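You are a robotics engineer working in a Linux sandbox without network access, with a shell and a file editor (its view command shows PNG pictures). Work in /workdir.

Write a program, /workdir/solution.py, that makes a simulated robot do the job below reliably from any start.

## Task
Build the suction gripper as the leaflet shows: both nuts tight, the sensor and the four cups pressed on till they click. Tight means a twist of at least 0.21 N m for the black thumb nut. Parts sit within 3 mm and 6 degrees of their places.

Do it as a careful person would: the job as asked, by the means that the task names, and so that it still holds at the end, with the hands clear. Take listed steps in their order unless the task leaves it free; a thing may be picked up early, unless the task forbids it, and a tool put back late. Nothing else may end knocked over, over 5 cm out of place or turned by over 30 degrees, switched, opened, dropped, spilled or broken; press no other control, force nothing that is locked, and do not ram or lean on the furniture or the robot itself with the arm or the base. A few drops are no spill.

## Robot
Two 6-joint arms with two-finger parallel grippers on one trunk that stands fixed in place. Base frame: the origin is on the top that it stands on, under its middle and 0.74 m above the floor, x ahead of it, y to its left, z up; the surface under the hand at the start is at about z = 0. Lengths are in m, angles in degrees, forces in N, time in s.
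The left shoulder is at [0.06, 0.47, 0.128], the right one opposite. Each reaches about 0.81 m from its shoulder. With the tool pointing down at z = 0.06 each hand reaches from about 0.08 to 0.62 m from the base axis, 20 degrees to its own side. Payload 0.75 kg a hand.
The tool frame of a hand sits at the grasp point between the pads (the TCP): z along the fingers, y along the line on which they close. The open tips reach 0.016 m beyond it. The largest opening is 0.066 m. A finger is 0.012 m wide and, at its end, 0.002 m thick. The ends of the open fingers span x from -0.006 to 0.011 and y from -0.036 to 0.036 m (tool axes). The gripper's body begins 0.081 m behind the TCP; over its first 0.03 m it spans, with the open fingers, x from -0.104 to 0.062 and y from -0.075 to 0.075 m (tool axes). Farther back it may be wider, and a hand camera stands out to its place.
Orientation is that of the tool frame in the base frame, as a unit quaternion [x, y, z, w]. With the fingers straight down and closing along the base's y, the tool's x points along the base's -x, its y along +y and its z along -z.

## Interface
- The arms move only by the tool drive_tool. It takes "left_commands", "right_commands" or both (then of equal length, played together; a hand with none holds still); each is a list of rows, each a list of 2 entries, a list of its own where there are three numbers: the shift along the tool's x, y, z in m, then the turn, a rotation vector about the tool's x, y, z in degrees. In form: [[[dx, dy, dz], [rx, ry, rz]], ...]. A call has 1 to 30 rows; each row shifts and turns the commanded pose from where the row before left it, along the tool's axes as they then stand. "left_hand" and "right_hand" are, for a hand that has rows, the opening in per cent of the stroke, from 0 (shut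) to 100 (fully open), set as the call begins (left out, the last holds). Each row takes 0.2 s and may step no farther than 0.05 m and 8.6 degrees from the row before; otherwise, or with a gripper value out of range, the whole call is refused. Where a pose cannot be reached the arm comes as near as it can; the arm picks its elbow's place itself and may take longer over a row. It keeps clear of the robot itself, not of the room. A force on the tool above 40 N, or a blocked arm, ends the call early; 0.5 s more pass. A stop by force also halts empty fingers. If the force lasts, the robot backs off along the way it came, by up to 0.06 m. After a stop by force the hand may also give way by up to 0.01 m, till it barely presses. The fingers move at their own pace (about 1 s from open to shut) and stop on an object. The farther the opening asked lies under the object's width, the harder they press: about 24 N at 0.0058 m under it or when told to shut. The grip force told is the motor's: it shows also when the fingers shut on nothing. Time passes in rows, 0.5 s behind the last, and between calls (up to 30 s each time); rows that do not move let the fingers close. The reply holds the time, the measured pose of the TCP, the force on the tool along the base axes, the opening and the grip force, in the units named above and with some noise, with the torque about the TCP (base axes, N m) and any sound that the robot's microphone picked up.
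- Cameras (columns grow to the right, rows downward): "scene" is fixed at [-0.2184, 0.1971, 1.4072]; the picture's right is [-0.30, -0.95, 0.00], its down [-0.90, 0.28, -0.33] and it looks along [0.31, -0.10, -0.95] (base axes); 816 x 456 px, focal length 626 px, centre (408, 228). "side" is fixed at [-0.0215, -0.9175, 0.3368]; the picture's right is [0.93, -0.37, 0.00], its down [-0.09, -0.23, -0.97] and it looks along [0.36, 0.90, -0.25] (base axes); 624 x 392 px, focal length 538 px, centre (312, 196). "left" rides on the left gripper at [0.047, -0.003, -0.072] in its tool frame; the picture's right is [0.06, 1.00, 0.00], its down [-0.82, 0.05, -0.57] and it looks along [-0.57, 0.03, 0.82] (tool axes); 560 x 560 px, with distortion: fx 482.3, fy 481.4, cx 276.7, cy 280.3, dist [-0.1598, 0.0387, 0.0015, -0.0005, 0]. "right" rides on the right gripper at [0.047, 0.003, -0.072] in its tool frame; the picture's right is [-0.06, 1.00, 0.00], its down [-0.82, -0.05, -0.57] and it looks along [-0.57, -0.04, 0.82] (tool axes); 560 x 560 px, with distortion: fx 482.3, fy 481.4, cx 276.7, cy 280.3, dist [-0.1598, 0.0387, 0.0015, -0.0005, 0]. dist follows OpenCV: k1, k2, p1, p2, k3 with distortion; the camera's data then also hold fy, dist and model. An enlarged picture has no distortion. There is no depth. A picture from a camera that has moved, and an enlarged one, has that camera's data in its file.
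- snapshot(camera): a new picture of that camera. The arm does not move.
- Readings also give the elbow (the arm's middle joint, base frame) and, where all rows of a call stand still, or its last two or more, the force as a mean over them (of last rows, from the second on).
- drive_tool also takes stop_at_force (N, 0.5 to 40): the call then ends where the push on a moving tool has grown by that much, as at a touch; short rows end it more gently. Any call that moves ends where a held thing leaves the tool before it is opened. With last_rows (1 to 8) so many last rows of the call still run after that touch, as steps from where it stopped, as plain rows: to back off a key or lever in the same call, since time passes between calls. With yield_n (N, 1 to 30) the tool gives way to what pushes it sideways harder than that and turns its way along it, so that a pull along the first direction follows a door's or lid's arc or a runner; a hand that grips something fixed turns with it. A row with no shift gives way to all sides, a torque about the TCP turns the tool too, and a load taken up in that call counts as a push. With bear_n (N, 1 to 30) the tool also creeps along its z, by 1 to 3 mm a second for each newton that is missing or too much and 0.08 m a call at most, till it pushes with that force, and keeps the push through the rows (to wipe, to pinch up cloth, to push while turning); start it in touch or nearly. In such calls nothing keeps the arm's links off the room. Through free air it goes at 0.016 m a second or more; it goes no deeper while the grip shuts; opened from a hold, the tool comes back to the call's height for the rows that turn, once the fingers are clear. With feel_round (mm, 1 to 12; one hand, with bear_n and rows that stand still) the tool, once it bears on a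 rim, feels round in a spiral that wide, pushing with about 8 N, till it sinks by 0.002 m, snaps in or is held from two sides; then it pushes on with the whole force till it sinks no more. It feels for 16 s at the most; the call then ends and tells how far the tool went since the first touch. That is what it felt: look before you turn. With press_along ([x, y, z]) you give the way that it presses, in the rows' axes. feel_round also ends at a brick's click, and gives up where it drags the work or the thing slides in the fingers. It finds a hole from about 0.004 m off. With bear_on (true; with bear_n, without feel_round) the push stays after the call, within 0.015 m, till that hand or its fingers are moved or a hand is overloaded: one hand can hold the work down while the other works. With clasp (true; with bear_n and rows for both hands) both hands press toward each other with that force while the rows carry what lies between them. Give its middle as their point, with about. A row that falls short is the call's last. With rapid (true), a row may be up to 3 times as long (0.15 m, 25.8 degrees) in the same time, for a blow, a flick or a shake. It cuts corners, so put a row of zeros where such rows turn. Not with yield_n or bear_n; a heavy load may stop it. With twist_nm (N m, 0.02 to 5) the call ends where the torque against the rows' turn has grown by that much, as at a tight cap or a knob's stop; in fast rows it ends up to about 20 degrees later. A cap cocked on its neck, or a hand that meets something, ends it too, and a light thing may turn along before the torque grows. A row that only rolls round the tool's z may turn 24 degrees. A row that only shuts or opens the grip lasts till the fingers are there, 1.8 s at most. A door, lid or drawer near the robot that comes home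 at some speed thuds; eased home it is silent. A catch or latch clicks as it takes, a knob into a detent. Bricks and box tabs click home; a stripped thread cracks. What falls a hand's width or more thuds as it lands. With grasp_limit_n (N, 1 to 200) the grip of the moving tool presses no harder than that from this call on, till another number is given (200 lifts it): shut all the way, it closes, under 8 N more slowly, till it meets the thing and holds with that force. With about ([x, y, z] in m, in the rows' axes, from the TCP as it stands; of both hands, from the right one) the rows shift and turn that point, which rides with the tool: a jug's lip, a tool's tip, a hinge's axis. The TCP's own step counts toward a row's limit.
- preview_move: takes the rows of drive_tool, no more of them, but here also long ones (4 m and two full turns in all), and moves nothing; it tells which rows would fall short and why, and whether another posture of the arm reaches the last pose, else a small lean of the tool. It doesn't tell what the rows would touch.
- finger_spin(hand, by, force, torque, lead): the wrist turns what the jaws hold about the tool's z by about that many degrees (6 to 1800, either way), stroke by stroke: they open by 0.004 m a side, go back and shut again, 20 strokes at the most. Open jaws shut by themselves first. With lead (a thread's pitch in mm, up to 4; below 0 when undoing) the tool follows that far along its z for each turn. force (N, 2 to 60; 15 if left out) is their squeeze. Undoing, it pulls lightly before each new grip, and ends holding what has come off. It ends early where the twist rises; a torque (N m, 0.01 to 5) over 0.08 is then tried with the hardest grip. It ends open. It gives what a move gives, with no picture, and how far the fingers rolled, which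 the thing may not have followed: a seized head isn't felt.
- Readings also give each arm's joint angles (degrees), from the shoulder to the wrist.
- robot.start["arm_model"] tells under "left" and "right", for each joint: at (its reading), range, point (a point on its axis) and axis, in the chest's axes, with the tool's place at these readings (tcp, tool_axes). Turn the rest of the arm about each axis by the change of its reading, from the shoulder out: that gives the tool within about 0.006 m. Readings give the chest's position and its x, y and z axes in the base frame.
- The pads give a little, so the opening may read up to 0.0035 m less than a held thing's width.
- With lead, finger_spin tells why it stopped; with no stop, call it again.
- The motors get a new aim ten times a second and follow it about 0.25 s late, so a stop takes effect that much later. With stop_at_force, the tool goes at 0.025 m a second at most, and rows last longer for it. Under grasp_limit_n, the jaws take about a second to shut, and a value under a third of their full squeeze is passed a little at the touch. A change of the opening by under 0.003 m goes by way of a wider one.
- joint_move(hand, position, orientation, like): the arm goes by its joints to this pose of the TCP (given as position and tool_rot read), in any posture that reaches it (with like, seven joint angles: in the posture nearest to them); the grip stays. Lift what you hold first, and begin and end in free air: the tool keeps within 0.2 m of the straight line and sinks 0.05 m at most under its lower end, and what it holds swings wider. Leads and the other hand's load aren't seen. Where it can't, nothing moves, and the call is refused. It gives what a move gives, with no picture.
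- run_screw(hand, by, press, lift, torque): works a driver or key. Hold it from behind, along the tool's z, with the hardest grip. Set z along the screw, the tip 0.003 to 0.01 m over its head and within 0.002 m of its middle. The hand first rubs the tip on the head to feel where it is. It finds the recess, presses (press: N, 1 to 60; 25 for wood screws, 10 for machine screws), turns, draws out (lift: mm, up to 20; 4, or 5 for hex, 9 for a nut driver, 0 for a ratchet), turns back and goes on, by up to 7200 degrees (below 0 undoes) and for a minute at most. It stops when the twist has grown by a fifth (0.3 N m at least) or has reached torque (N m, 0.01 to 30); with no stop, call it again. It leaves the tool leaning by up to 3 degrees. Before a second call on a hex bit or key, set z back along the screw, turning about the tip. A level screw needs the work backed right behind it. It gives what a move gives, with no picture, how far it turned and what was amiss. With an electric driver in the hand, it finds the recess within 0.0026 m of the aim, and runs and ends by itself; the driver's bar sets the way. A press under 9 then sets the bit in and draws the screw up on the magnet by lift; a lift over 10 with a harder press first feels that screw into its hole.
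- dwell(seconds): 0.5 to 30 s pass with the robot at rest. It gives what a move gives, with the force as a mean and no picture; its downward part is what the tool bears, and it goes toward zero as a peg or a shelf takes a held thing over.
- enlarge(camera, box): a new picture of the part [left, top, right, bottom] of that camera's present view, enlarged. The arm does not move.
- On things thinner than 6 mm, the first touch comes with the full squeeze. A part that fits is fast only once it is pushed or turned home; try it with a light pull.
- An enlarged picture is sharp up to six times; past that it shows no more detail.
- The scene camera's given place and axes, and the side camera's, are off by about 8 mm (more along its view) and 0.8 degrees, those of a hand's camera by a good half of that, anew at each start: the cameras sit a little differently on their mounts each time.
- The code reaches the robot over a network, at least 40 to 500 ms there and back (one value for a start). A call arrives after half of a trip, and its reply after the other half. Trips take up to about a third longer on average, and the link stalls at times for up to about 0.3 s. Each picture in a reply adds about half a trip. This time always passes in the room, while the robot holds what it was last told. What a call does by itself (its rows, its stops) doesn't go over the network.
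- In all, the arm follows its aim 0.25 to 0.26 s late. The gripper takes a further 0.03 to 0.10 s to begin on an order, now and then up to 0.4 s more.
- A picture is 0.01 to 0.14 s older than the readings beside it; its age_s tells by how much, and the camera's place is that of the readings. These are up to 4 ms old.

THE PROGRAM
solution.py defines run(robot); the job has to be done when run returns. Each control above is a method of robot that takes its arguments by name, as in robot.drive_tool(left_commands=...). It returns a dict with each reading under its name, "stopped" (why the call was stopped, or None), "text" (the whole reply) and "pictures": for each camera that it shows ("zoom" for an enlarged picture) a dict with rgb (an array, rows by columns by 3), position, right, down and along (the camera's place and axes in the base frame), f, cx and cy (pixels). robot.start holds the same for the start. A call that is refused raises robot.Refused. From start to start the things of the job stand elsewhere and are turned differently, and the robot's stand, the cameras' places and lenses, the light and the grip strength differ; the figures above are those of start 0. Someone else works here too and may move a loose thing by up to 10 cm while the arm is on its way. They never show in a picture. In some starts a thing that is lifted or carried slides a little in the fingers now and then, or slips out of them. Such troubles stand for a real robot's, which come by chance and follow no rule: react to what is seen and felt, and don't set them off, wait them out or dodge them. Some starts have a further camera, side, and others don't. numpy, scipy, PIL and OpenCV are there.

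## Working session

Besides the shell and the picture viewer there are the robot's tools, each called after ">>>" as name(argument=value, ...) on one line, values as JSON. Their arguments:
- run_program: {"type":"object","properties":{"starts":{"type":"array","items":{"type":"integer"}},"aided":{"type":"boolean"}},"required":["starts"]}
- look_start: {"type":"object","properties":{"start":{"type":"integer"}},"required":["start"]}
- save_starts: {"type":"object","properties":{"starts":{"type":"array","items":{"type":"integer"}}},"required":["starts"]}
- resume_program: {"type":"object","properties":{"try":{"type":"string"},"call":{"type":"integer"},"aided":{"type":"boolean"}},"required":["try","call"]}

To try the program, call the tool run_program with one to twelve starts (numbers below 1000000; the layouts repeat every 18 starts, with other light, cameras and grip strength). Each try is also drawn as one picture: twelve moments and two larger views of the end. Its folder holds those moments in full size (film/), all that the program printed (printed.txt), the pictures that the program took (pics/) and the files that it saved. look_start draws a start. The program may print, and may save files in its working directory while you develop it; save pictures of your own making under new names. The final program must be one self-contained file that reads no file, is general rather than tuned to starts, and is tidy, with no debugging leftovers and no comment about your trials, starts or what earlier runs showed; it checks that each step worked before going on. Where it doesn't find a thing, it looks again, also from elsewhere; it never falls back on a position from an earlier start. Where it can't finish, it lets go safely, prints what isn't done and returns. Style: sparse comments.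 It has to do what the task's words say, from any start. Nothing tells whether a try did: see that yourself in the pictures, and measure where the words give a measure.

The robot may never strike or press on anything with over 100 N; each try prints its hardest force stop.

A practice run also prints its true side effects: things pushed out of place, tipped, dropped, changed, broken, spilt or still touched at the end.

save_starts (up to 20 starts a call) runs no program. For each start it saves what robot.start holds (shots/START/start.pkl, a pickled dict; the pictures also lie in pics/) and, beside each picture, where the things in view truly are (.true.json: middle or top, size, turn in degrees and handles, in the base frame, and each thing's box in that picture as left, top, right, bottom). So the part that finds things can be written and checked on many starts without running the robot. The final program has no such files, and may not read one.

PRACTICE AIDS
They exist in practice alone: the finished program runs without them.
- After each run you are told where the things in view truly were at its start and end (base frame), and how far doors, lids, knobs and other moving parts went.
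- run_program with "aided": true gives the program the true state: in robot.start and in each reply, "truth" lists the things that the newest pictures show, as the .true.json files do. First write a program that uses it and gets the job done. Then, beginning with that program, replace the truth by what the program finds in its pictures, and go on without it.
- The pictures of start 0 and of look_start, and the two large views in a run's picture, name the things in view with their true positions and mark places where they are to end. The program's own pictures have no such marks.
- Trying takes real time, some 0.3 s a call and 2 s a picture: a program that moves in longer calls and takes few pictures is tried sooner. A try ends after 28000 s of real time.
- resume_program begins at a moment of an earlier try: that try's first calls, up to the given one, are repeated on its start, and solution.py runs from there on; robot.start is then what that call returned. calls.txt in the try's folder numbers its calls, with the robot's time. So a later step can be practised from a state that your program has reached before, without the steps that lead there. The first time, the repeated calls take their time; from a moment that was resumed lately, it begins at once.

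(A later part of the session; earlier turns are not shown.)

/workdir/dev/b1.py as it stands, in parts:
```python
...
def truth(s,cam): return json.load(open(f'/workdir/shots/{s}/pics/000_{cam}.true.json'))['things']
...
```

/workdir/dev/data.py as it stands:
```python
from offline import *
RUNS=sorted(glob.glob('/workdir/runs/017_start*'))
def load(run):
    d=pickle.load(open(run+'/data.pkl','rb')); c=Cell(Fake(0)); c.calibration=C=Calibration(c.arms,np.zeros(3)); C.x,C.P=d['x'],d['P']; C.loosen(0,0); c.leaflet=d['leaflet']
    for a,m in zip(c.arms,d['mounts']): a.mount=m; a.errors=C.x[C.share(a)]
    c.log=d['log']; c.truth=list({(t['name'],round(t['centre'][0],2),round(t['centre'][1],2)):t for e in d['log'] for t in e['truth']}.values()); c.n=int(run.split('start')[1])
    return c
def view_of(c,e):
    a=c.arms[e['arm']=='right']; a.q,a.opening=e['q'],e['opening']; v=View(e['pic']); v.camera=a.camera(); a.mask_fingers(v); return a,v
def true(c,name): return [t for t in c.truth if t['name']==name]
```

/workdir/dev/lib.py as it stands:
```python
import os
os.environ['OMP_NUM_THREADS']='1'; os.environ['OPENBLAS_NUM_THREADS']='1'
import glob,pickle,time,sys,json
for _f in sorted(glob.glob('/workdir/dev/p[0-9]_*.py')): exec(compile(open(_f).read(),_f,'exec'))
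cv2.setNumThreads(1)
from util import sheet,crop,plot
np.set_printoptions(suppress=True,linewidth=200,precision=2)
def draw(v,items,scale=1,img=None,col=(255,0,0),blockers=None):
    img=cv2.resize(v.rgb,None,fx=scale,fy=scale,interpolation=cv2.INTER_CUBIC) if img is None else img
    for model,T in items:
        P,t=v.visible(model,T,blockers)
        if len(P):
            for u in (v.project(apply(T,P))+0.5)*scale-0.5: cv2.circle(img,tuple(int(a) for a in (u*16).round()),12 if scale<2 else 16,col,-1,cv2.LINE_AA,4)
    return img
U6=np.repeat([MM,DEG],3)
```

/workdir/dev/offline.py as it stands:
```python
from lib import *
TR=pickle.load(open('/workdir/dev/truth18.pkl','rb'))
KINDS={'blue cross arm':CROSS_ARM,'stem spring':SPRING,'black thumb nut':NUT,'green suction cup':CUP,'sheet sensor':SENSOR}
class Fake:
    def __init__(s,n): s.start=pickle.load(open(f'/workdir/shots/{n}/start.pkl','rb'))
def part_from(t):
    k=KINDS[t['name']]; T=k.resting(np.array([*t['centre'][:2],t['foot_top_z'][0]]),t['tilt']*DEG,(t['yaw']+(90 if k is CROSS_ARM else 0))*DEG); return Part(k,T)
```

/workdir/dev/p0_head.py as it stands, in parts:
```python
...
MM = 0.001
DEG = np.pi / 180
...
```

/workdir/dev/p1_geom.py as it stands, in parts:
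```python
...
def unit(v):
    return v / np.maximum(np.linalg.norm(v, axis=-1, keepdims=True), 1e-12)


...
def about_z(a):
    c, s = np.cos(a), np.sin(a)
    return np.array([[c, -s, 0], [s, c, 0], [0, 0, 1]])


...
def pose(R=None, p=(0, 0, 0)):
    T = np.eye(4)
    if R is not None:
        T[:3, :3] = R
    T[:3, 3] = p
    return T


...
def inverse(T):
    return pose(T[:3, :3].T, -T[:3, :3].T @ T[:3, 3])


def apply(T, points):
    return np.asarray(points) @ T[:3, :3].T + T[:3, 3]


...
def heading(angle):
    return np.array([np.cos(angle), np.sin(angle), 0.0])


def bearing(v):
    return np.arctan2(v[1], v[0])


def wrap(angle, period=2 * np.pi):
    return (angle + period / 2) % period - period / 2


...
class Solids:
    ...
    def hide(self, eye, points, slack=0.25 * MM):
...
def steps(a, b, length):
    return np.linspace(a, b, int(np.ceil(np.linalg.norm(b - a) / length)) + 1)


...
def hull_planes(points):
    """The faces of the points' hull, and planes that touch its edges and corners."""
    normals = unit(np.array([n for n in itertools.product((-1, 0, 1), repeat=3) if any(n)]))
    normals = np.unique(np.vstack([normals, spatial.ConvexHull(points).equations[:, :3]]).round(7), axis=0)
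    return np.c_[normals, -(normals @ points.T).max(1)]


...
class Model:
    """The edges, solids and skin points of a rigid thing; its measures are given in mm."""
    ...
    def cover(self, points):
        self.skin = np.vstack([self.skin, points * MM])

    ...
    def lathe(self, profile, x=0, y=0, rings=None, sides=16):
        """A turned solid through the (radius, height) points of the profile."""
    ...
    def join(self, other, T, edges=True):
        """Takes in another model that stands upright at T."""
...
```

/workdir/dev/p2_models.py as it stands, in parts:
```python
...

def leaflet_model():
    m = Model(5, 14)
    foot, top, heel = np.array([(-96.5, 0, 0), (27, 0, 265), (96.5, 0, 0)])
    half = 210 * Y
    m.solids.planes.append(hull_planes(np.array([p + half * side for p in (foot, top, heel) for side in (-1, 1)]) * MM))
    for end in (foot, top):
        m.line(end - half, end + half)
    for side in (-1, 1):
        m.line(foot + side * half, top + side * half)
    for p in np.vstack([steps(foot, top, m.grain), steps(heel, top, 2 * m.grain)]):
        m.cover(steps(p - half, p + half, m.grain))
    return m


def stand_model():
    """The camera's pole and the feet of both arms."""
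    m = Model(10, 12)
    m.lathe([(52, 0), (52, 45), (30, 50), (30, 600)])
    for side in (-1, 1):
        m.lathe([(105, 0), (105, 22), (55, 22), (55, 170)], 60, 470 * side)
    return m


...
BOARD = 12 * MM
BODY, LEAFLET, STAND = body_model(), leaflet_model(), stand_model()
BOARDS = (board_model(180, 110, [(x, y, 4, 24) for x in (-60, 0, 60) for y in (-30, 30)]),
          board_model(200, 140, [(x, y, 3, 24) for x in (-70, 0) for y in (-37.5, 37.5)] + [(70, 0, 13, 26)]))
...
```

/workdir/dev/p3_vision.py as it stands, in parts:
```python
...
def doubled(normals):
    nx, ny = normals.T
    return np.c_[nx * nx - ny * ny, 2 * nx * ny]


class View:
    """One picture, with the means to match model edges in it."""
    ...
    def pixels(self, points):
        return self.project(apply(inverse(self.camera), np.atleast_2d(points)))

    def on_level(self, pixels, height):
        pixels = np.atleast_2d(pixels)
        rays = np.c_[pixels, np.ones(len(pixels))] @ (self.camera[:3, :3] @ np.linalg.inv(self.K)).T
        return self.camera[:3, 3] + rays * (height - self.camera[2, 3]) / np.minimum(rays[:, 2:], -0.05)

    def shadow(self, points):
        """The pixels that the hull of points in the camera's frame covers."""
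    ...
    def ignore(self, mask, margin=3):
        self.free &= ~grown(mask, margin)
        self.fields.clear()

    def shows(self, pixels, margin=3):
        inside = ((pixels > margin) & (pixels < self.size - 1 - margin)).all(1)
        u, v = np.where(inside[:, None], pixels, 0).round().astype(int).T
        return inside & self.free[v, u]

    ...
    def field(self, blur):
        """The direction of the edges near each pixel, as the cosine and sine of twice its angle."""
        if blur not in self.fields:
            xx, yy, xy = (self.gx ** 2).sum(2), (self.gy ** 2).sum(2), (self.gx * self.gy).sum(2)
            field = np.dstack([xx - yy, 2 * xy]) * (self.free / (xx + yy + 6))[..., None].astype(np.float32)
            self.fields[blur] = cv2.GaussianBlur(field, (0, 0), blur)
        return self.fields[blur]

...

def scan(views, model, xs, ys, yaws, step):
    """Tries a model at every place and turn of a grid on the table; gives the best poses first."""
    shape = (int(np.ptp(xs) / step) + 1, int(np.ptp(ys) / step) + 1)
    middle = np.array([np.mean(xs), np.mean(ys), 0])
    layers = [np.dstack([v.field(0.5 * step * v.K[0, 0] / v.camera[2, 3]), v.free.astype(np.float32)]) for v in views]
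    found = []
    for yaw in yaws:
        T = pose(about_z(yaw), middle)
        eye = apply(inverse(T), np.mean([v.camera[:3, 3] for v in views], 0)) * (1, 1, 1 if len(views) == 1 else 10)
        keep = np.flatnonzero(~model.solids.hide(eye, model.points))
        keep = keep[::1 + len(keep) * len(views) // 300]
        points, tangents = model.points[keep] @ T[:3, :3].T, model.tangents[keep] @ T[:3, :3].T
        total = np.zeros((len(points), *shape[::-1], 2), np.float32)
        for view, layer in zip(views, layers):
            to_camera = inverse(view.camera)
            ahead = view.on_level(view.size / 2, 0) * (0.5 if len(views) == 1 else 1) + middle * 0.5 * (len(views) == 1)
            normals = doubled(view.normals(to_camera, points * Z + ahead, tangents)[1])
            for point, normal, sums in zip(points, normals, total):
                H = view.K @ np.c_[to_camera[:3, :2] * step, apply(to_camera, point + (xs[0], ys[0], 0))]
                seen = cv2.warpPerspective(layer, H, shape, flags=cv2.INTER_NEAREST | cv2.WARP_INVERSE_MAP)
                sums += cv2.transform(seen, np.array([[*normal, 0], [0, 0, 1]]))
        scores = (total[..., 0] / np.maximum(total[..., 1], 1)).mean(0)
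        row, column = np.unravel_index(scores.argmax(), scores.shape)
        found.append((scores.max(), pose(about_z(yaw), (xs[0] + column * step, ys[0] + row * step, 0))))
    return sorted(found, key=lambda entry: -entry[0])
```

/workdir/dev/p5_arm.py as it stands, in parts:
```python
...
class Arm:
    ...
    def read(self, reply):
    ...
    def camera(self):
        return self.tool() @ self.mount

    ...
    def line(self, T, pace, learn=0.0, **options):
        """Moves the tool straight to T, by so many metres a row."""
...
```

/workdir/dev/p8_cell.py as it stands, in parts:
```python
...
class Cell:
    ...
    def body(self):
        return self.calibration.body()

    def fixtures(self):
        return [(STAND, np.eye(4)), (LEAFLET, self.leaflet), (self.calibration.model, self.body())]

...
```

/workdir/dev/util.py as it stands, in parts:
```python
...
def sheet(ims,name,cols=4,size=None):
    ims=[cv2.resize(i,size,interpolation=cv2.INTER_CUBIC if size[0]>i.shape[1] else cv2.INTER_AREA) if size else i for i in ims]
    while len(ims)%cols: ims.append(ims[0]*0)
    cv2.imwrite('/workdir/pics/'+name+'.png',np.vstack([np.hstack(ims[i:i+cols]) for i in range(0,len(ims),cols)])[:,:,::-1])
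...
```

```bash
cd /workdir/dev; for f in x_2 x_3 x_4 x_5 x_6; do echo "## $f"; cat old/$f.py; done; python3 -c "
from data import *
c=load(RUNS[0])
for t in c.truth[:40]: print({k:v for k,v in t.items() if k in('name','size','centre','tilt','foot_top_z')})
" | awk '!s[$2$3$4]++'
```

```text
## x_2
def run(robot):
    s=Ex(robot,'/workdir/runs/008_start0/arm1.pkl'); L=s.L
    M=nut_model(); t=s.things('black thumb nut')[1]; side=-1
    T=pose(None,(*t['centre'][:2],0))
    G=s.pick(L,M,T,tool_frame(bearing(T[:3,3]-L.shoulder)),np.array([0,0,0.010]),0.046,'nut',pinch=np.array([0.0005,0,0.011]),clear=0.02)
    def place(): 
        p=apply(s.C.body(),(side*0.07,0,0.087)); R=tool_frame(bearing(p-L.shoulder)); 
        up=R@G[:3,2]; R=turn(np.cross(up,Z))@R
        return pose(R,p-R@G[:3,3])
    s.over(L,shift(z=0.03)@place(),z=0.17)
    G,v=s.inhand(L,M,G,'nut',sig=(1,.3,1,1,1,1)); L.mask_fingers(v); bl=M.solids.moved(inverse(L.mount)@G)
    for k in(-1,1): bl=bl+cross_arm_model().solids.moved(inverse(L.camera())@s.C.body()@pose(about_z(90*DEG),(k*.07,0,.06)))
    m=s.C.observe(L,v,bl,0.2); print('body',m.good,m.support,m.count,m.x@m.x)
    P=place(); pt=G[:3,3]; s.approach(L,P,pt,3*MM,0.6*MM)
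    for z in (-2,-5):
        r=L.stroke(P,pt,z*MM*Z,1*MM); s.show(L,G,P@G,f'down {z}',r)
    L.relax(1,opening=0.042); L.rest(2); N=s.look(L,M,L.tool()@G,(1,1,1,2,2,.1),'released'); s.save('nuton')
    pt=np.array([0,0,0.011]); 
    for i in range(9):
        q=L.q.copy(); q[5]=-150*DEG; L.send([L.lead(L.q,0)]); roll(L,q[5]-L.aim[5],24,opening=0.042)
        N=s.look(L,M,N,(.7,.7,1,1,1,.1),'nut'); R=L.tool()[:3,:3]; R=turn(np.cross(R[:,2],-Z))@R; goal=pose(R,N[:3,3]+0.010*Z-R@pt); print('  before',difference(L.tool(),goal)/POSE_UNITS)
        m=L.settle(goal,pt,0,0.8*MM,1.5*MM,tries=3)
        way=np.array([0,1,0,0,0,0]); L.send([L.lead(L.q+way*(0.25*DEG if i==0 else 0),way)]*4,opening=0.0,grasp_limit_n=8)
        print('  grip',L.opening); r=roll(L,300*DEG,24,twist_nm=0.15); print(i,r['clock'],r['stopped'],L.q[5]/DEG,r['left_torque'],r['left_finger_force'],L.opening,L.force,difference(L.tool(),goal)[:3]/MM)
        if r['stopped']: s.say(r); break
        L.relax(2,opening=0.042)
    s.truths('black thumb nut'); s.save('snug')
    L.relax(3,opening=0.0,grasp_limit_n=200)
    for i in range(10):
        r=roll(L,0.7*DEG,1,3); print('  ',r['stopped'],(L.q[5]/DEG).round(1),((L.aim-L.q)[5]/DEG).round(2),r['left_torque'],L.opening)
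        if abs(r['left_torque'][2])>0.45: break
    s.say(r); s.truths('black thumb nut')
def roll(a,angle,pace,still=0,**k):
    n=int(abs(angle)/(pace*DEG-1e-6))+1; rows=[[[0,0,0],[0,0,angle/n/DEG]]]*n+[[[0,0,0],[0,0,0]]]*still; a.aim=a.aim+np.r_[0,0,0,0,0,angle]
    if 'opening' in k: k[a.name+'_hand']=100*k.pop('opening')/WIDEST
    return a.call('drive_tool',**{a.name+'_commands':rows},**k)
## x_3
def run(robot):
    s=Ex(robot,'/workdir/runs/011_start0/cupheld.pkl'); L,R=s.L,s.R
    L.take_aim(L.q); R.take_aim(R.q); s.A=pose(about_z(90*DEG),(-0.07,0,0.06))
    tip=np.array([4.6,0,17])*MM
    for name,top,tilt in (('green suction cup',apply(s.A,(-0.07,0,0.0445+0.039)),20),('sheet sensor',(0,0,0.130),15)):
        p=apply(s.C.body(),top); Rr=tool_frame(bearing(p-R.shoulder),tilt*DEG); P=pose(Rr,p-Rr@tip)
        s.over(R,shift(z=0.035)@P,z=0.19,opening=0.0); s.approach(R,P,tip,5*MM,1*MM); R.stroke(P,tip,-3*MM*Z)
        for F in (4,7,10,13,16,20,25,30):
            r=R.press(F,tip); print(name[:6],F,(apply(R.tool(),tip)-p)/MM,R.force,[k+':'+str(r[k]) for k in r if not k.startswith(('left','right','chest','text','clock','truth','pictures','stopped'))])
        R.relax(2); s.up(R); print([(t['centre'],t['tilt']) for t in robot.snapshot(camera='scene')['truth'] if t['name']==name and t['centre'][2]>0.07])
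    s.go(R,s.park_q(R))
    M=nut_model(); N=s.C.body()@shift(-0.07,0,0.076); pt=np.array([0.004,0,0.012])
    for yaw in (0,):
        Rr=tool_frame(bearing(N[:3,3]-L.shoulder)); s.over(L,pose(Rr,N[:3,3]+0.06*Z-Rr@pt),opening=0.045); N=s.look(L,M,N,(1,1,1,.5,.5,.1),'nut')
        for k in range(2):
            Rr=L.tool()[:3,:3]; Rr=turn(np.cross(Rr[:,2],-Z))@Rr; P=pose(Rr,N[:3,3]+[0.010,0.017][k]*Z-Rr@pt); s.approach(L,P,pt,0,0.7*MM); L.relax(4,opening=0.0); out=[]
            for i in range(13):
                n=3; step=inverse(forward(L.aim,L.shoulder)); 
                r=L.call('drive_tool',left_commands=[[[0,0,0],[0,0,1]]]*3+[[[0,0,0],[0,0,0]]]*2,about=[0.004,0,0]); out.append((round(L.q[5]/DEG),r['left_torque'][2],round(L.opening/MM,1)))
            print(out); print([(x['centre'][:2],x['yaw']) for x in robot.snapshot(camera='side')['truth'] if x['name']=='gripper body' or x['name']=='black thumb nut' and x['centre'][2]>0.05])
            L.aim=backward(forward(L.aim,L.shoulder)@shift(x=0.004)@pose(about_z(39*DEG))@shift(x=-0.004),L.shoulder); L.relax(3,opening=0.045); L.stroke(L.tool(),pt,0.02*Z)
## x_4
_call=Arm.call
def call(self,control,**k):
    r=_call(self,control,**k)
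    ex=[l for l in r['text'].split('\n') if l and not l.startswith(('left_','right_','chest','clock','hardest press','stops so far'))]
    if ex: print('    >>',r['clock'],ex)
    return r
Arm.call=call
def run(robot):
    s=Ex(robot,'/workdir/runs/010_start0/snug.pkl'); L,R=s.L,s.R
    L.relax(2,opening=0.045,grasp_limit_n=200); s.up(L); s.C.loosen(4*MM,4*DEG); s.go(L,s.park_q(L))
    s.A=pose(about_z(90*DEG),(-0.07,0,0.06))
    def insert(a,M,G,top,az,tilt,tag,depths,**k):
        def place():
            p=apply(s.C.body(),top); Rr=tool_frame(az,tilt); Rr=turn(np.cross(Rr@G[:3,2],Z))@Rr; return pose(Rr,p-Rr@G[:3,3])
        s.over(a,shift(z=0.035)@place(),z=0.2)
        G,v=s.inhand(a,M,G,tag,sig=(1,.3,1,1,2,1)); a.mask_fingers(v); bl=M.solids.moved(inverse(a.mount)@G)
        for j in(-1,1): bl=bl+cross_arm_model().solids.moved(inverse(a.camera())@s.C.body()@pose(about_z(90*DEG),(j*.07,0,.06)))
        m=s.C.observe(a,v,bl,0.2); print('body',m.good,round(m.support,2),m.count,m.x@m.x); s.pic(v,[(s.C.model,m.T)],'body',bl)
        P=place(); pt=G[:3,3]; s.approach(a,P,pt,4*MM,0.6*MM)
        for z in depths:
            r=a.stroke(P,pt,z*MM*Z,1*MM); s.show(a,G,P@G,f'down {z}',r)
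        return P,G
    t=s.things('sheet sensor')[0]; T=pose(None,(*t['centre'][:2],0)); M=sensor_model(); tilt=15*DEG
    G=s.pick(R,M,T,tool_frame(bearing(T[:3,3]-R.shoulder),tilt),np.array([0,0,0.045]),0.034,'sensor',clear=0.03)
    s.save('sensorheld')
    P,G=insert(R,M,G,(0,0,0.073),bearing(s.C.body()[:3,3]-R.shoulder),tilt,'sensor',(-5,-10,-13,-16))
    def tz(): return [(t['centre'],t['foot_top_z']) for t in robot.snapshot(camera='side')['truth'] if t['name'] in('sheet sensor',)]
    print(tz())
    for F in (3,6,9,12,16,20):
        R.press(F,G[:3,3]); s.show(R,G,P@G,f'press {F}'); print(tz())
    for F in (0,-3,-6,-9):
        R.press(F,G[:3,3]); s.show(R,G,P@G,f'press {F}'); print(tz())
    R.relax(2,opening=0.03); s.up(R); s.truths('sheet sensor')
## x_5
_call=Arm.call
def call(self,control,**k):
    r=_call(self,control,**k)
    ex=[l for l in r['text'].split('\n') if l and not l.startswith(('left_','right_','chest','clock','hardest press','stops so far','right joints','left joints'))]
    if ex: print('    >>',r['clock'],ex)
    return r
Arm.call=call
def run(robot):
    s=Ex(robot,'/workdir/runs/014_start0/sensorheld.pkl'); L,R=s.L,s.R; a=R; M=sensor_model(); tilt=15*DEG
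    G=inverse(pose(tool_frame(0,tilt),np.array([0,0,.045])-tool_frame(0,tilt)@PINCH)); G=s.inhand(a,M,G,'s',sig=(2,.5,2,1,2,1))[0]
    p=apply(s.C.body(),(0,0,0.073)); az=bearing(p-a.shoulder)
    def place():
        p=apply(s.C.body(),(0,0,0.073)); Rr=tool_frame(az,tilt); Rr=turn(np.cross(Rr@G[:3,2],Z))@Rr; return pose(Rr,p-Rr@G[:3,3])
    s.over(a,shift(z=0.035)@place(),z=0.2)
    for off in ((2.5,0),(0,2.5),(-2.5,0),(0,-2.5),(1.5,1.5),(-1.5,-1.5)):
        G,v=s.inhand(a,M,G,'s',sig=(1,.3,1,1,2,1)); a.mask_fingers(v); bl=M.solids.moved(inverse(a.mount)@G)
        m=s.C.observe(a,v,bl,0.2); P=place(); pt=G[:3,3]
        s.approach(a,shift(off[0]*MM,off[1]*MM)@P,pt,2*MM,0.7*MM); t0=a.relax(1)['clock']
        r=a.call('drive_tool',right_commands=[[[0,0,0],[0,0,0]]]*3,bear_n=4,feel_round=5,press_along=(-a.tool()[2,:3]).tolist())
        s.show(a,G,P@G,f'felt {off} {r["clock"]-t0:.1f}s',r); print([(t['centre'],t['tilt']) for t in robot.snapshot(camera='side')['truth'] if t['name'] in('sheet sensor','gripper body')])
        if 'heard' in r: break
        a.call('drive_tool',right_commands=[[(a.tool()[2,:3]*0.01).tolist(),[0,0,0]]]*4); a.take_aim(a.q)
## x_6
_call=Arm.call
def call(self,control,**k):
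    r=_call(self,control,**k)
    ex=[l for l in r['text'].split('\n') if l and not l.startswith(('left_','right_','chest','clock','hardest press','stops so far','right joints','left joints'))]
    if ex: print('    >>',r['clock'],ex)
    return r
Arm.call=call
def run(robot):
    s=Ex(robot,'/workdir/runs/011_start0/cupheld.pkl'); L,R=s.L,s.R; a=R; M=cup_model(); tilt=20*DEG
    G=inverse(pose(tool_frame(0,tilt),np.array([0,0,.0365])-tool_frame(0,tilt)@np.array([.0035,0,.010]))); G=s.inhand(a,M,G,'s',sig=(2,.5,2,1,2,1))[0]
    p=apply(s.C.body(),(-0.07,-0.07,0.115)); az=bearing(p-a.shoulder)
    def place():
        p=apply(s.C.body(),(-0.07,-0.07,0.115)); Rr=tool_frame(az,tilt); Rr=turn(np.cross(Rr@G[:3,2],Z))@Rr; return pose(Rr,p-Rr@G[:3,3])
    s.over(a,shift(z=0.035)@place(),z=0.2)
    for off in ((2.5,1.5),(0,2.5),(-2.5,0),(0,-2.5),(1.5,1.5),(-1.5,-1.5)):
        G,v=s.inhand(a,M,G,'s',sig=(1,.3,1,1,2,1)); a.mask_fingers(v); bl=M.solids.moved(inverse(a.mount)@G)
        m=s.C.observe(a,v,bl,0.2); P=place(); pt=G[:3,3]
        s.approach(a,shift(off[0]*MM,off[1]*MM)@P,pt,4*MM,0.7*MM); t0=a.relax(1)['clock']
        r=a.call('drive_tool',right_commands=[[[0,0,0],[0,0,0]]]*3,bear_n=4,feel_round=5,press_along=(-a.tool()[2,:3]).tolist())
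        s.show(a,G,P@G,f'felt {off} {r["clock"]-t0:.1f}s',r); print([(t['centre'],t['tilt']) for t in robot.snapshot(camera='side')['truth'] if t['name'] in('green suction cup','gripper body') and t['centre'][2]>0.04])
        s.inhand(a,M,G,'in',sig=(2,.3,2,1,5,1))
        if 'heard' in r: break
        if (apply(a.tool(),pt)-apply(P,pt))[2]<-0.005:
            for F in (6,8,10,12,14):
                r=a.press(F,pt); s.show(a,G,P@G,f'press {F}',r)
                if 'heard' in r: break
            break
        a.call('drive_tool',right_commands=[[(a.tool()[2,:3]*0.01).tolist(),[0,0,0]]]*4); a.take_aim(a.q)
    a.relax(2,opening=0.056); s.up(a); s.truths('green suction cup')
{'name': 'gripper body', 'centre': [0.309, -0.051, 0.044], 'size': [0.2, 0.14, 0.087], 'tilt': 0, 'foot_top_z': [0.0, 0.087]}
{'name': 'blue cross arm', 'centre': [0.117, 0.187, 0.028], 'size': [0.03, 0.17, 0.055], 'tilt': 0, 'foot_top_z': [0.0, 0.055]}
{'name': 'stem spring', 'centre': [0.443, 0.126, 0.014], 'size': [0.015, 0.015, 0.028], 'tilt': 0, 'foot_top_z': [0.0, 0.028]}
{'name': 'black thumb nut', 'centre': [0.479, 0.336, 0.011], 'size': [0.03, 0.03, 0.022], 'tilt': 0, 'foot_top_z': [0.0, 0.022]}
{'name': 'green suction cup', 'centre': [0.237, -0.38, 0.019], 'size': [0.04, 0.04, 0.037], 'tilt': 0, 'foot_top_z': [0.0, 0.037]}
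{'name': 'sheet sensor', 'centre': [0.216, -0.325, 0.034], 'size': [0.018, 0.018, 0.068], 'tilt': 0, 'foot_top_z': [0.0, 0.068]}
{'name': 'leaflet', 'centre': [0.564, -0.025, 0.133], 'size': [0.42, 0.193, 0.265], 'tilt': 0, 'foot_top_z': [0.0, 0.265]}
{'name': 'cup board', 'centre': [0.33, -0.27, 0.013], 'size': [0.14, 0.2, 0.026], 'tilt': 0, 'foot_top_z': [0.0, 0.026]}
{'name': 'spring board', 'centre': [0.31, 0.308, 0.012], 'size': [0.11, 0.18, 0.024], 'tilt': 0, 'foot_top_z': [0.0, 0.024]}
```

```bash
cd /workdir/dev; python3 - <<'E'
import re
s=open('p2_models.py').read()
a=s.index('def leaflet_model'); b=s.index('def stand_model')
s=s[:a]+'''def leaflet_model():
    """The leaflet on its easel, facing -x, with the frames round its pictures."""
    m = Model(5, 14)
    foot, top, heel = np.array([(-96.5, 0, 3), (51, 0, 260), (96.5, 0, 3)])
    half, slope = 210 * Y, unit(top - foot)
    hull = [p + half * side for p in (foot, top, heel) for side in (-1, 1)]
    m.solids.planes.append(hull_planes(np.array(hull) * MM))
    for p in (foot, foot + 131 * slope, foot + 259 * slope, top):
        m.line(p - half, p + half)
    for y in (-210, -100, 0, 100, 210):
        m.line(foot + y * Y, foot + 259 * slope + y * Y)
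    for p in np.vstack([steps(foot, top, m.grain), steps(heel, top, 2 * m.grain)]):
        m.cover(steps(p - half, p + half, m.grain))
    return m


'''+s[b:]
s=s.replace("m.lathe([(52, 0), (52, 45), (30, 50), (30, 600)])","m.lathe([(54, 0), (54, 95), (32, 100), (32, 600)])")
open('p2_models.py','w').write(s)
E
cat > t_leaf.py <<'E'
from offline import *
for n in range(18):
    st=Fake(n).start; v=View(st['pictures']['scene']); t=[t for t in TR[n] if t['name']=='leaflet'] if isinstance(TR,(list,dict)) else 0
    b=[t for t in TR[n] if t['name']=='gripper body']
    r=scan([v], LEAFLET, (0.38, 0.72), (-0.25, 0.25), np.arange(-12, 13, 2) * DEG, 5 * MM); s,T=r[0]
    B=scan([v], BODY, (0.05, 0.55), (-0.3, 0.3), np.arange(0, 180, 6) * DEG, 5 * MM)[0][1]
    if t and b: print(n,round(s,2),(T[:2,3]-t[0]['centre'][:2])/MM,(T[:2,3]-t[0]['centre'][:2]-B[:2,3]+b[0]['centre'][:2])/MM,round(bearing(T[:3,0])/DEG),t[0]['yaw'])
E
python3 t_leaf.py
cat > t_show.py <<'E'
from data import *
ims=[]
for r,ks in ((1,(7,9,12)),(2,(8,10,13)),(6,(7,11,14)),(9,(8,12,15))):
    c=load(RUNS[r])
    for k in ks: ims.append(cv2.resize(view_of(c,c.log[k])[1].rgb,(420,420),interpolation=cv2.INTER_AREA))
sheet(ims,'a',4)
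E
python3 t_show.py
```

```text
0 0.22 [-11.  22.] [ 5. -1.] 2 -89.0
1 0.38 [  1. -20.] [10. -6.] 0 -90.0
2 0.17 [  8. -12.] [ 1. -0.] 0 -90.0
3 0.3 [16. 17.] [13.  2.] 0 -90.0
4 0.29 [2. 7.] [5. 0.] -2 -91.0
6 0.32 [1. 0.] [13.  1.] 0 -90.0
7 0.23 [13.  1.] [10.  2.] 0 -90.0
8 0.41 [-23. -13.] [10. -4.] 0 -90.0
9 0.15 [11.  0.] [10. -5.] -2 -90.0
12 0.26 [6. 0.] [10. -2.] 0 -90.0
14 0.18 [1. 0.] [14.  1.] 0 -90.0
15 0.3 [18.  9.] [8. 8.] 2 -88.0
16 0.41 [  6. -10.] [ 9. -3.] 0 -90.0
```

View /workdir/pics/a.png

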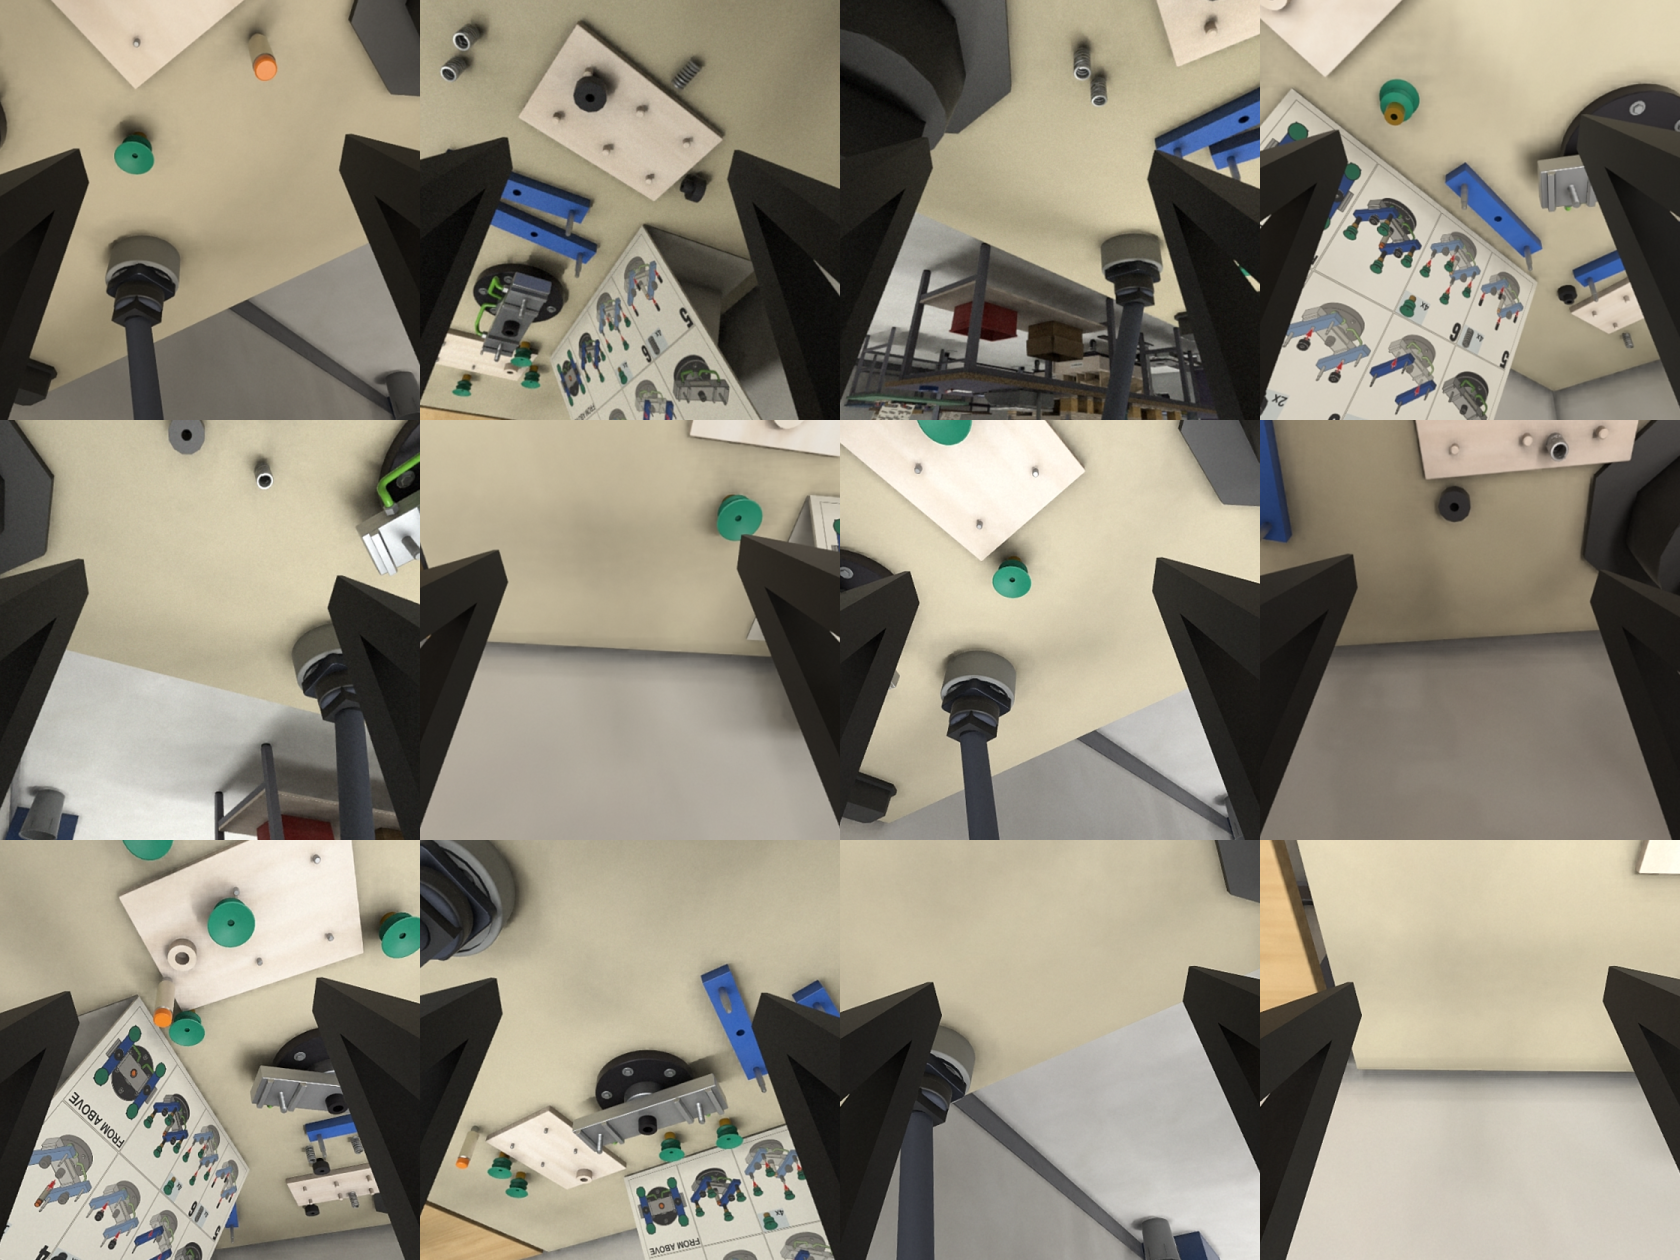

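```bash
cd /workdir/dev; python3 - <<'E'
s=open('p2_models.py').read()
s=s.replace("np.array([(-96.5, 0, 3), (51, 0, 260), (96.5, 0, 3)])","np.array([(-91, 0, 8), (58, 0, 265), (96.5, 0, 0)])")
s=s.replace("for p in (foot, top, heel) for side in (-1, 1)]","for p in (foot, top, heel, -heel) for side in (-1, 1)]")
s=s.replace("for p in (foot, foot + 131 * slope, foot + 259 * slope, top):","for p in (-heel, foot + 128 * slope, foot + 256 * slope, top):").replace("foot + 259 * slope + y * Y","foot + 256 * slope + y * Y")
s=s.replace("np.vstack([steps(foot, top, m.grain), steps(heel","np.vstack([-heel, steps(foot, top, m.grain), steps(heel")
open('p2_models.py','w').write(s)
s=open('p3_vision.py').read()
a=s.index('def scan(')
s=s[:a]+'''def scan(views, model, xs, ys, yaws, step):
    """Tries a model at every place and turn of a grid on the table; gives scores and poses, the best first."""
    shape = (int(np.ptp(xs) / step) + 1, int(np.ptp(ys) / step) + 1)
    middle = np.array([np.mean(xs), np.mean(ys), 0])
    eye = np.mean([view.camera[:3, 3] for view in views], 0) - middle + Z
    layers = [np.dstack([v.field(0.5 * step * v.K[0, 0] / v.camera[2, 3]), v.free.astype(np.float32)]) for v in views]
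    found = []
    for yaw in yaws:
        R = about_z(yaw)
        keep = np.flatnonzero(~model.solids.hide(eye @ R, model.points))
        keep = keep[::1 + len(keep) // (250 if len(views) == 1 else 70)]
        points, tangents = model.points[keep] @ R.T, model.tangents[keep] @ R.T
        total = np.zeros((len(points), *shape[::-1], 2), np.float32)
        for view, layer in zip(views, layers):
            to_camera = inverse(view.camera)
            normals = doubled(view.normals(to_camera, points * Z + view.on_level(view.size * (0.5, 0.35), 0), tangents)[1])
            for point, normal, sums in zip(points, normals, total):
                H = view.K @ np.c_[to_camera[:3, :2] * step, apply(to_camera, point + (xs[0], ys[0], 0))]
                seen = cv2.warpPerspective(layer, H, shape, flags=cv2.INTER_NEAREST | cv2.WARP_INVERSE_MAP)
                sums += cv2.transform(seen, np.array([[*normal, 0], [0, 0, 1]]))
        scores = (total[..., 0] / np.maximum(total[..., 1], 1)).mean(0)
        row, column = np.unravel_index(scores.argmax(), scores.shape)
        found.append((scores.max(), pose(R, (xs[0] + column * step, ys[0] + row * step, 0))))
    return sorted(found, key=lambda entry: -entry[0])
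'''
open('p3_vision.py','w').write(s)
E
python3 t_leaf.py | awk '{printf "%s | ", $0} END {print ""}'
cat > t_col.py <<'E'
from data import *
# colours of things relative to the table
import collections
acc=collections.defaultdict(list)
for run in RUNS:
    c=load(run); off=c.body()[:3,3]-np.r_[true(c,'gripper body')[0]['centre'][:2],0]
    for e in c.log:
        if e['tag']!='near': continue
        a,v=view_of(c,e); im=cv2.GaussianBlur(v.rgb.astype(np.float32),(0,0),1.2)+4
        tab=np.median(im[:200][v.free[:200]],0); acc['table'].append(tab)
        for t in e['truth']:
            p=np.array(t['centre'])+off
            if t['name']=='sheet sensor' and t['tilt']==0: p[2]=t['foot_top_z'][1]
            elif 'board' in t['name']: p[2]=0.012
            elif t['name']=='blue cross arm': p[2]=0.016; p+=heading((t['yaw']+90)*DEG)*0.035
            elif t['name'] in('green suction cup','black thumb nut') and t['tilt']==0: p[2]=t['foot_top_z'][1]; p[1]+=0.009
            else: continue
            u=v.pixels(p)
            if v.shows(u,10)[0] and np.linalg.norm(p-v.camera[:3,3])<0.25:
                k=np.log(im[int(u[0,1]),int(u[0,0])]/tab); acc[t['name']].append([k.mean(),k[0]-k[1],k[2]-k[1]])
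for k,x in acc.items(): print(k,len(x)); print(np.percentile(x,[2,10,50,90,98],axis=0).T)
E
python3 t_col.py
```

```text
0 0.25 [19. 17.] [35. -6.] 2 -89.0 | 1 0.35 [ -4. -20.] [ 5. -1.] 0 -90.0 | 2 0.15 [  8. -12.] [ 6. -0.] 0 -90.0 | 3 0.31 [ 6. 12.] [ 3. -3.] 0 -90.0 | 4 0.26 [-8.  7.] [-5.  0.] 0 -91.0 | 6 0.32 [-9.  0.] [3. 1.] 0 -90.0 | 7 0.2 [8. 1.] [5. 2.] -2 -90.0 | 8 0.43 [-33. -13.] [ 0. -4.] 0 -90.0 | 9 0.14 [11.  5.] [10.  0.] 0 -90.0 | 12 0.19 [-4.  0.] [ 0. -2.] 0 -90.0 | 14 0.13 [-9.  0.] [4. 1.] 0 -90.0 | 15 0.31 [13.  9.] [3. 8.] 2 -88.0 | 16 0.41 [ -4. -10.] [-1. -3.] 0 -90.0 | 
table 156
[[113.56 131.64 158.6  193.02 207.98]
 [107.98 124.08 147.06 180.92 196.02]
 [ 88.92 107.5  128.67 161.83 174.21]]
green suction cup 74
[[-0.91 -0.81 -0.55 -0.34 -0.26]
 [-1.24 -1.14 -0.99 -0.74 -0.67]
 [-0.15 -0.13 -0.08 -0.04 -0.01]]
sheet sensor 19
[[-0.7  -0.65 -0.56 -0.37 -0.23]
 [ 0.42  0.47  0.53  0.56  0.58]
 [-1.1  -1.04 -0.95 -0.71 -0.59]]
blue cross arm 33
[[-0.57 -0.52 -0.32 -0.04  0.06]
 [-0.56 -0.55 -0.47 -0.26 -0.19]
 [ 0.28  0.34  0.54  0.64  0.65]]
black thumb nut 33
[[-1.44 -1.36 -1.1  -0.86 -0.58]
 [-0.07 -0.06 -0.05 -0.02 -0.01]
 [ 0.09  0.13  0.17  0.19  0.2 ]]
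spring board 18
[[-0.29 -0.08  0.11  0.48  0.52]
 [-0.01 -0.    0.    0.01  0.02]
 [-0.03  0.01  0.04  0.1   0.1 ]]
cup board 10
[[-1.08 -0.88 -0.07  0.28  0.29]
 [-1.21 -1.15 -0.    0.01  0.02]
 [-0.16 -0.14 -0.02  0.09  0.09]]
```

```bash
cd /workdir/dev; cat > t_board.py <<'E'
from data import *
for run in RUNS:
    c=load(run); off=c.body()[:3,3]-np.r_[true(c,'gripper body')[0]['centre'][:2],0]; out=[]
    cal=[view_of(c,e)[1] for e in c.log if e['tag']=='cal']; sw=[view_of(c,e)[1] for e in c.log if e['tag']=='sweep']
    t0=time.time(); x,y=c.leaflet[:2,3]; r=scan(cal,LEAFLET,(x-0.06,x+0.04),(y-0.03,y+0.03),np.arange(-4,5,2)*DEG,3*MM); s,T=r[0]; t=true(c,'leaflet')[0]
    out.append(f"leaf {s:.2f} {(T[:2,3]-t['centre'][:2]-off[:2])/MM} {time.time()-t0:.1f}s"); c.leaflet=T
    for v in sw:
        for m,T in c.fixtures(): 
            for solid in [m]: v.ignore(v.shadow(apply(inverse(v.camera)@T,m.skin))) if m is not STAND else None
    for name,B,span in (('spring board',BOARDS[0],180),('cup board',BOARDS[1],360)):
        t0=time.time(); r=scan(sw,B,(0.05,0.6),(-0.5,0.5),np.arange(0,span,6)*DEG,8*MM); s,T=r[0]; t=true(c,name)[0]
        other=max(x for x,U in r if np.linalg.norm(U[:2,3]-T[:2,3])>0.03 or abs(wrap(bearing(U[:3,0])-bearing(T[:3,0]),np.pi))>20*DEG)
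        out.append(f"{s:.2f}/{other:.2f} {((T[:2,3]-t['centre'][:2]-off[:2])/MM).round()} {wrap(bearing(T[:3,0])-(t['yaw']+90)*DEG,span*DEG)/DEG:.0f} {time.time()-t0:.1f}s")
    print(c.n,' | '.join(out),flush=True)
E
python3 t_board.py
```

```text
19 leaf 0.17 [3. 5.] 0.4s | 0.19/0.14 [ -80. -168.] -5 8.4s | 0.18/0.17 [-100.  394.] 174 14.0s
20 leaf 0.16 [ 1. -8.] 0.3s | 0.18/0.13 [1. 2.] 1 7.3s | 0.14/0.13 [-4. -2.] -2 12.4s
21 leaf 0.19 [4. 5.] 0.3s | 0.14/0.14 [-4.  3.] -2 7.6s | 0.13/0.13 [ 3. -6.] 3 13.9s
22 leaf 0.17 [3. 6.] 0.3s | 0.15/0.13 [-4. -1.] -4 7.5s | 0.16/0.13 [2. 0.] 0 13.3s
23 leaf 0.16 [ 2. -1.] 0.4s | 0.13/0.11 [-250. -135.] -7 7.6s | 0.14/0.13 [-183.  451.] 159 12.8s
25 leaf 0.22 [4. 5.] 0.3s | 0.17/0.14 [   7. -136.] -6 7.5s | 0.18/0.16 [0. 3.] -1 14.4s
27 leaf 0.17 [4. 6.] 0.3s | 0.18/0.16 [ -65. -139.] -6 7.5s | 0.16/0.14 [234.  97.] 0 12.8s
28 leaf 0.18 [ 3. -4.] 0.3s | 0.16/0.11 [ 20. -99.] -6 7.1s | 0.18/0.16 [-1.  1.] 0 13.8s
29 leaf 0.14 [4. 1.] 0.3s | 0.20/0.17 [-2.  6.] 0 8.8s | 0.20/0.16 [-2.  3.] -1 15.2s
31 leaf 0.20 [3. 7.] 0.4s | 0.20/0.14 [0. 3.] 0 7.3s | 0.19/0.11 [ 3. -1.] 0 11.7s
34 leaf 0.18 [5. 3.] 0.3s | 0.19/0.14 [-7. -4.] 0 6.6s | 0.18/0.17 [2. 1.] -1 11.8s
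35 leaf 0.19 [ 3. -4.] 0.4s | 0.15/0.13 [-5. -0.] -3 7.5s | 0.14/0.11 [-1. -3.] -1 14.1s
```

```bash
cd /workdir/dev; cat > t_mos.py <<'E'
from data import *
def mosaic(views,step=2*MM):
    xs,ys=(-0.05,0.65),(-0.6,0.6); shape=(int(np.ptp(ys)/step),int(np.ptp(xs)/step)); tot=np.zeros((*shape[::-1],3)); W=np.zeros(shape[::-1])
    for v in views:
        C=inverse(v.camera); H=v.K@np.c_[-C[:3,1]*step,-C[:3,0]*step,apply(C,(xs[1],ys[1],BOARD))]
        im=np.log(cv2.GaussianBlur(v.rgb.astype(np.float32),(0,0),1.5)+4); im-=np.median(im[:250][v.free[:250]],0)
        w=v.free*np.clip((420-np.arange(560))/420,0,1)[:,None]**3
        f=lambda a:cv2.warpPerspective(a.astype(np.float32),H,shape,flags=cv2.INTER_LINEAR|cv2.WARP_INVERSE_MAP)
        w=f(w); tot+=f(im)*w[...,None]; W+=w
    return tot/np.maximum(W,1e-6)[...,None]
ims=[]
for r in (0,4,6,11):
    c=load(RUNS[r]); sw=[view_of(c,e)[1] for e in c.log if e['tag']=='sweep']; m=mosaic(sw)
    ims.append(np.clip(np.exp(m)*140,0,255).astype(np.uint8)); ims.append(np.repeat(np.clip(128+(m[...,2]-m[...,1]+m[...,0]-m[...,1])*800,0,255).astype(np.uint8)[...,None],3,2))
sheet(ims,'a',2)
E
python3 t_mos.py
```

```text
(no output)
```

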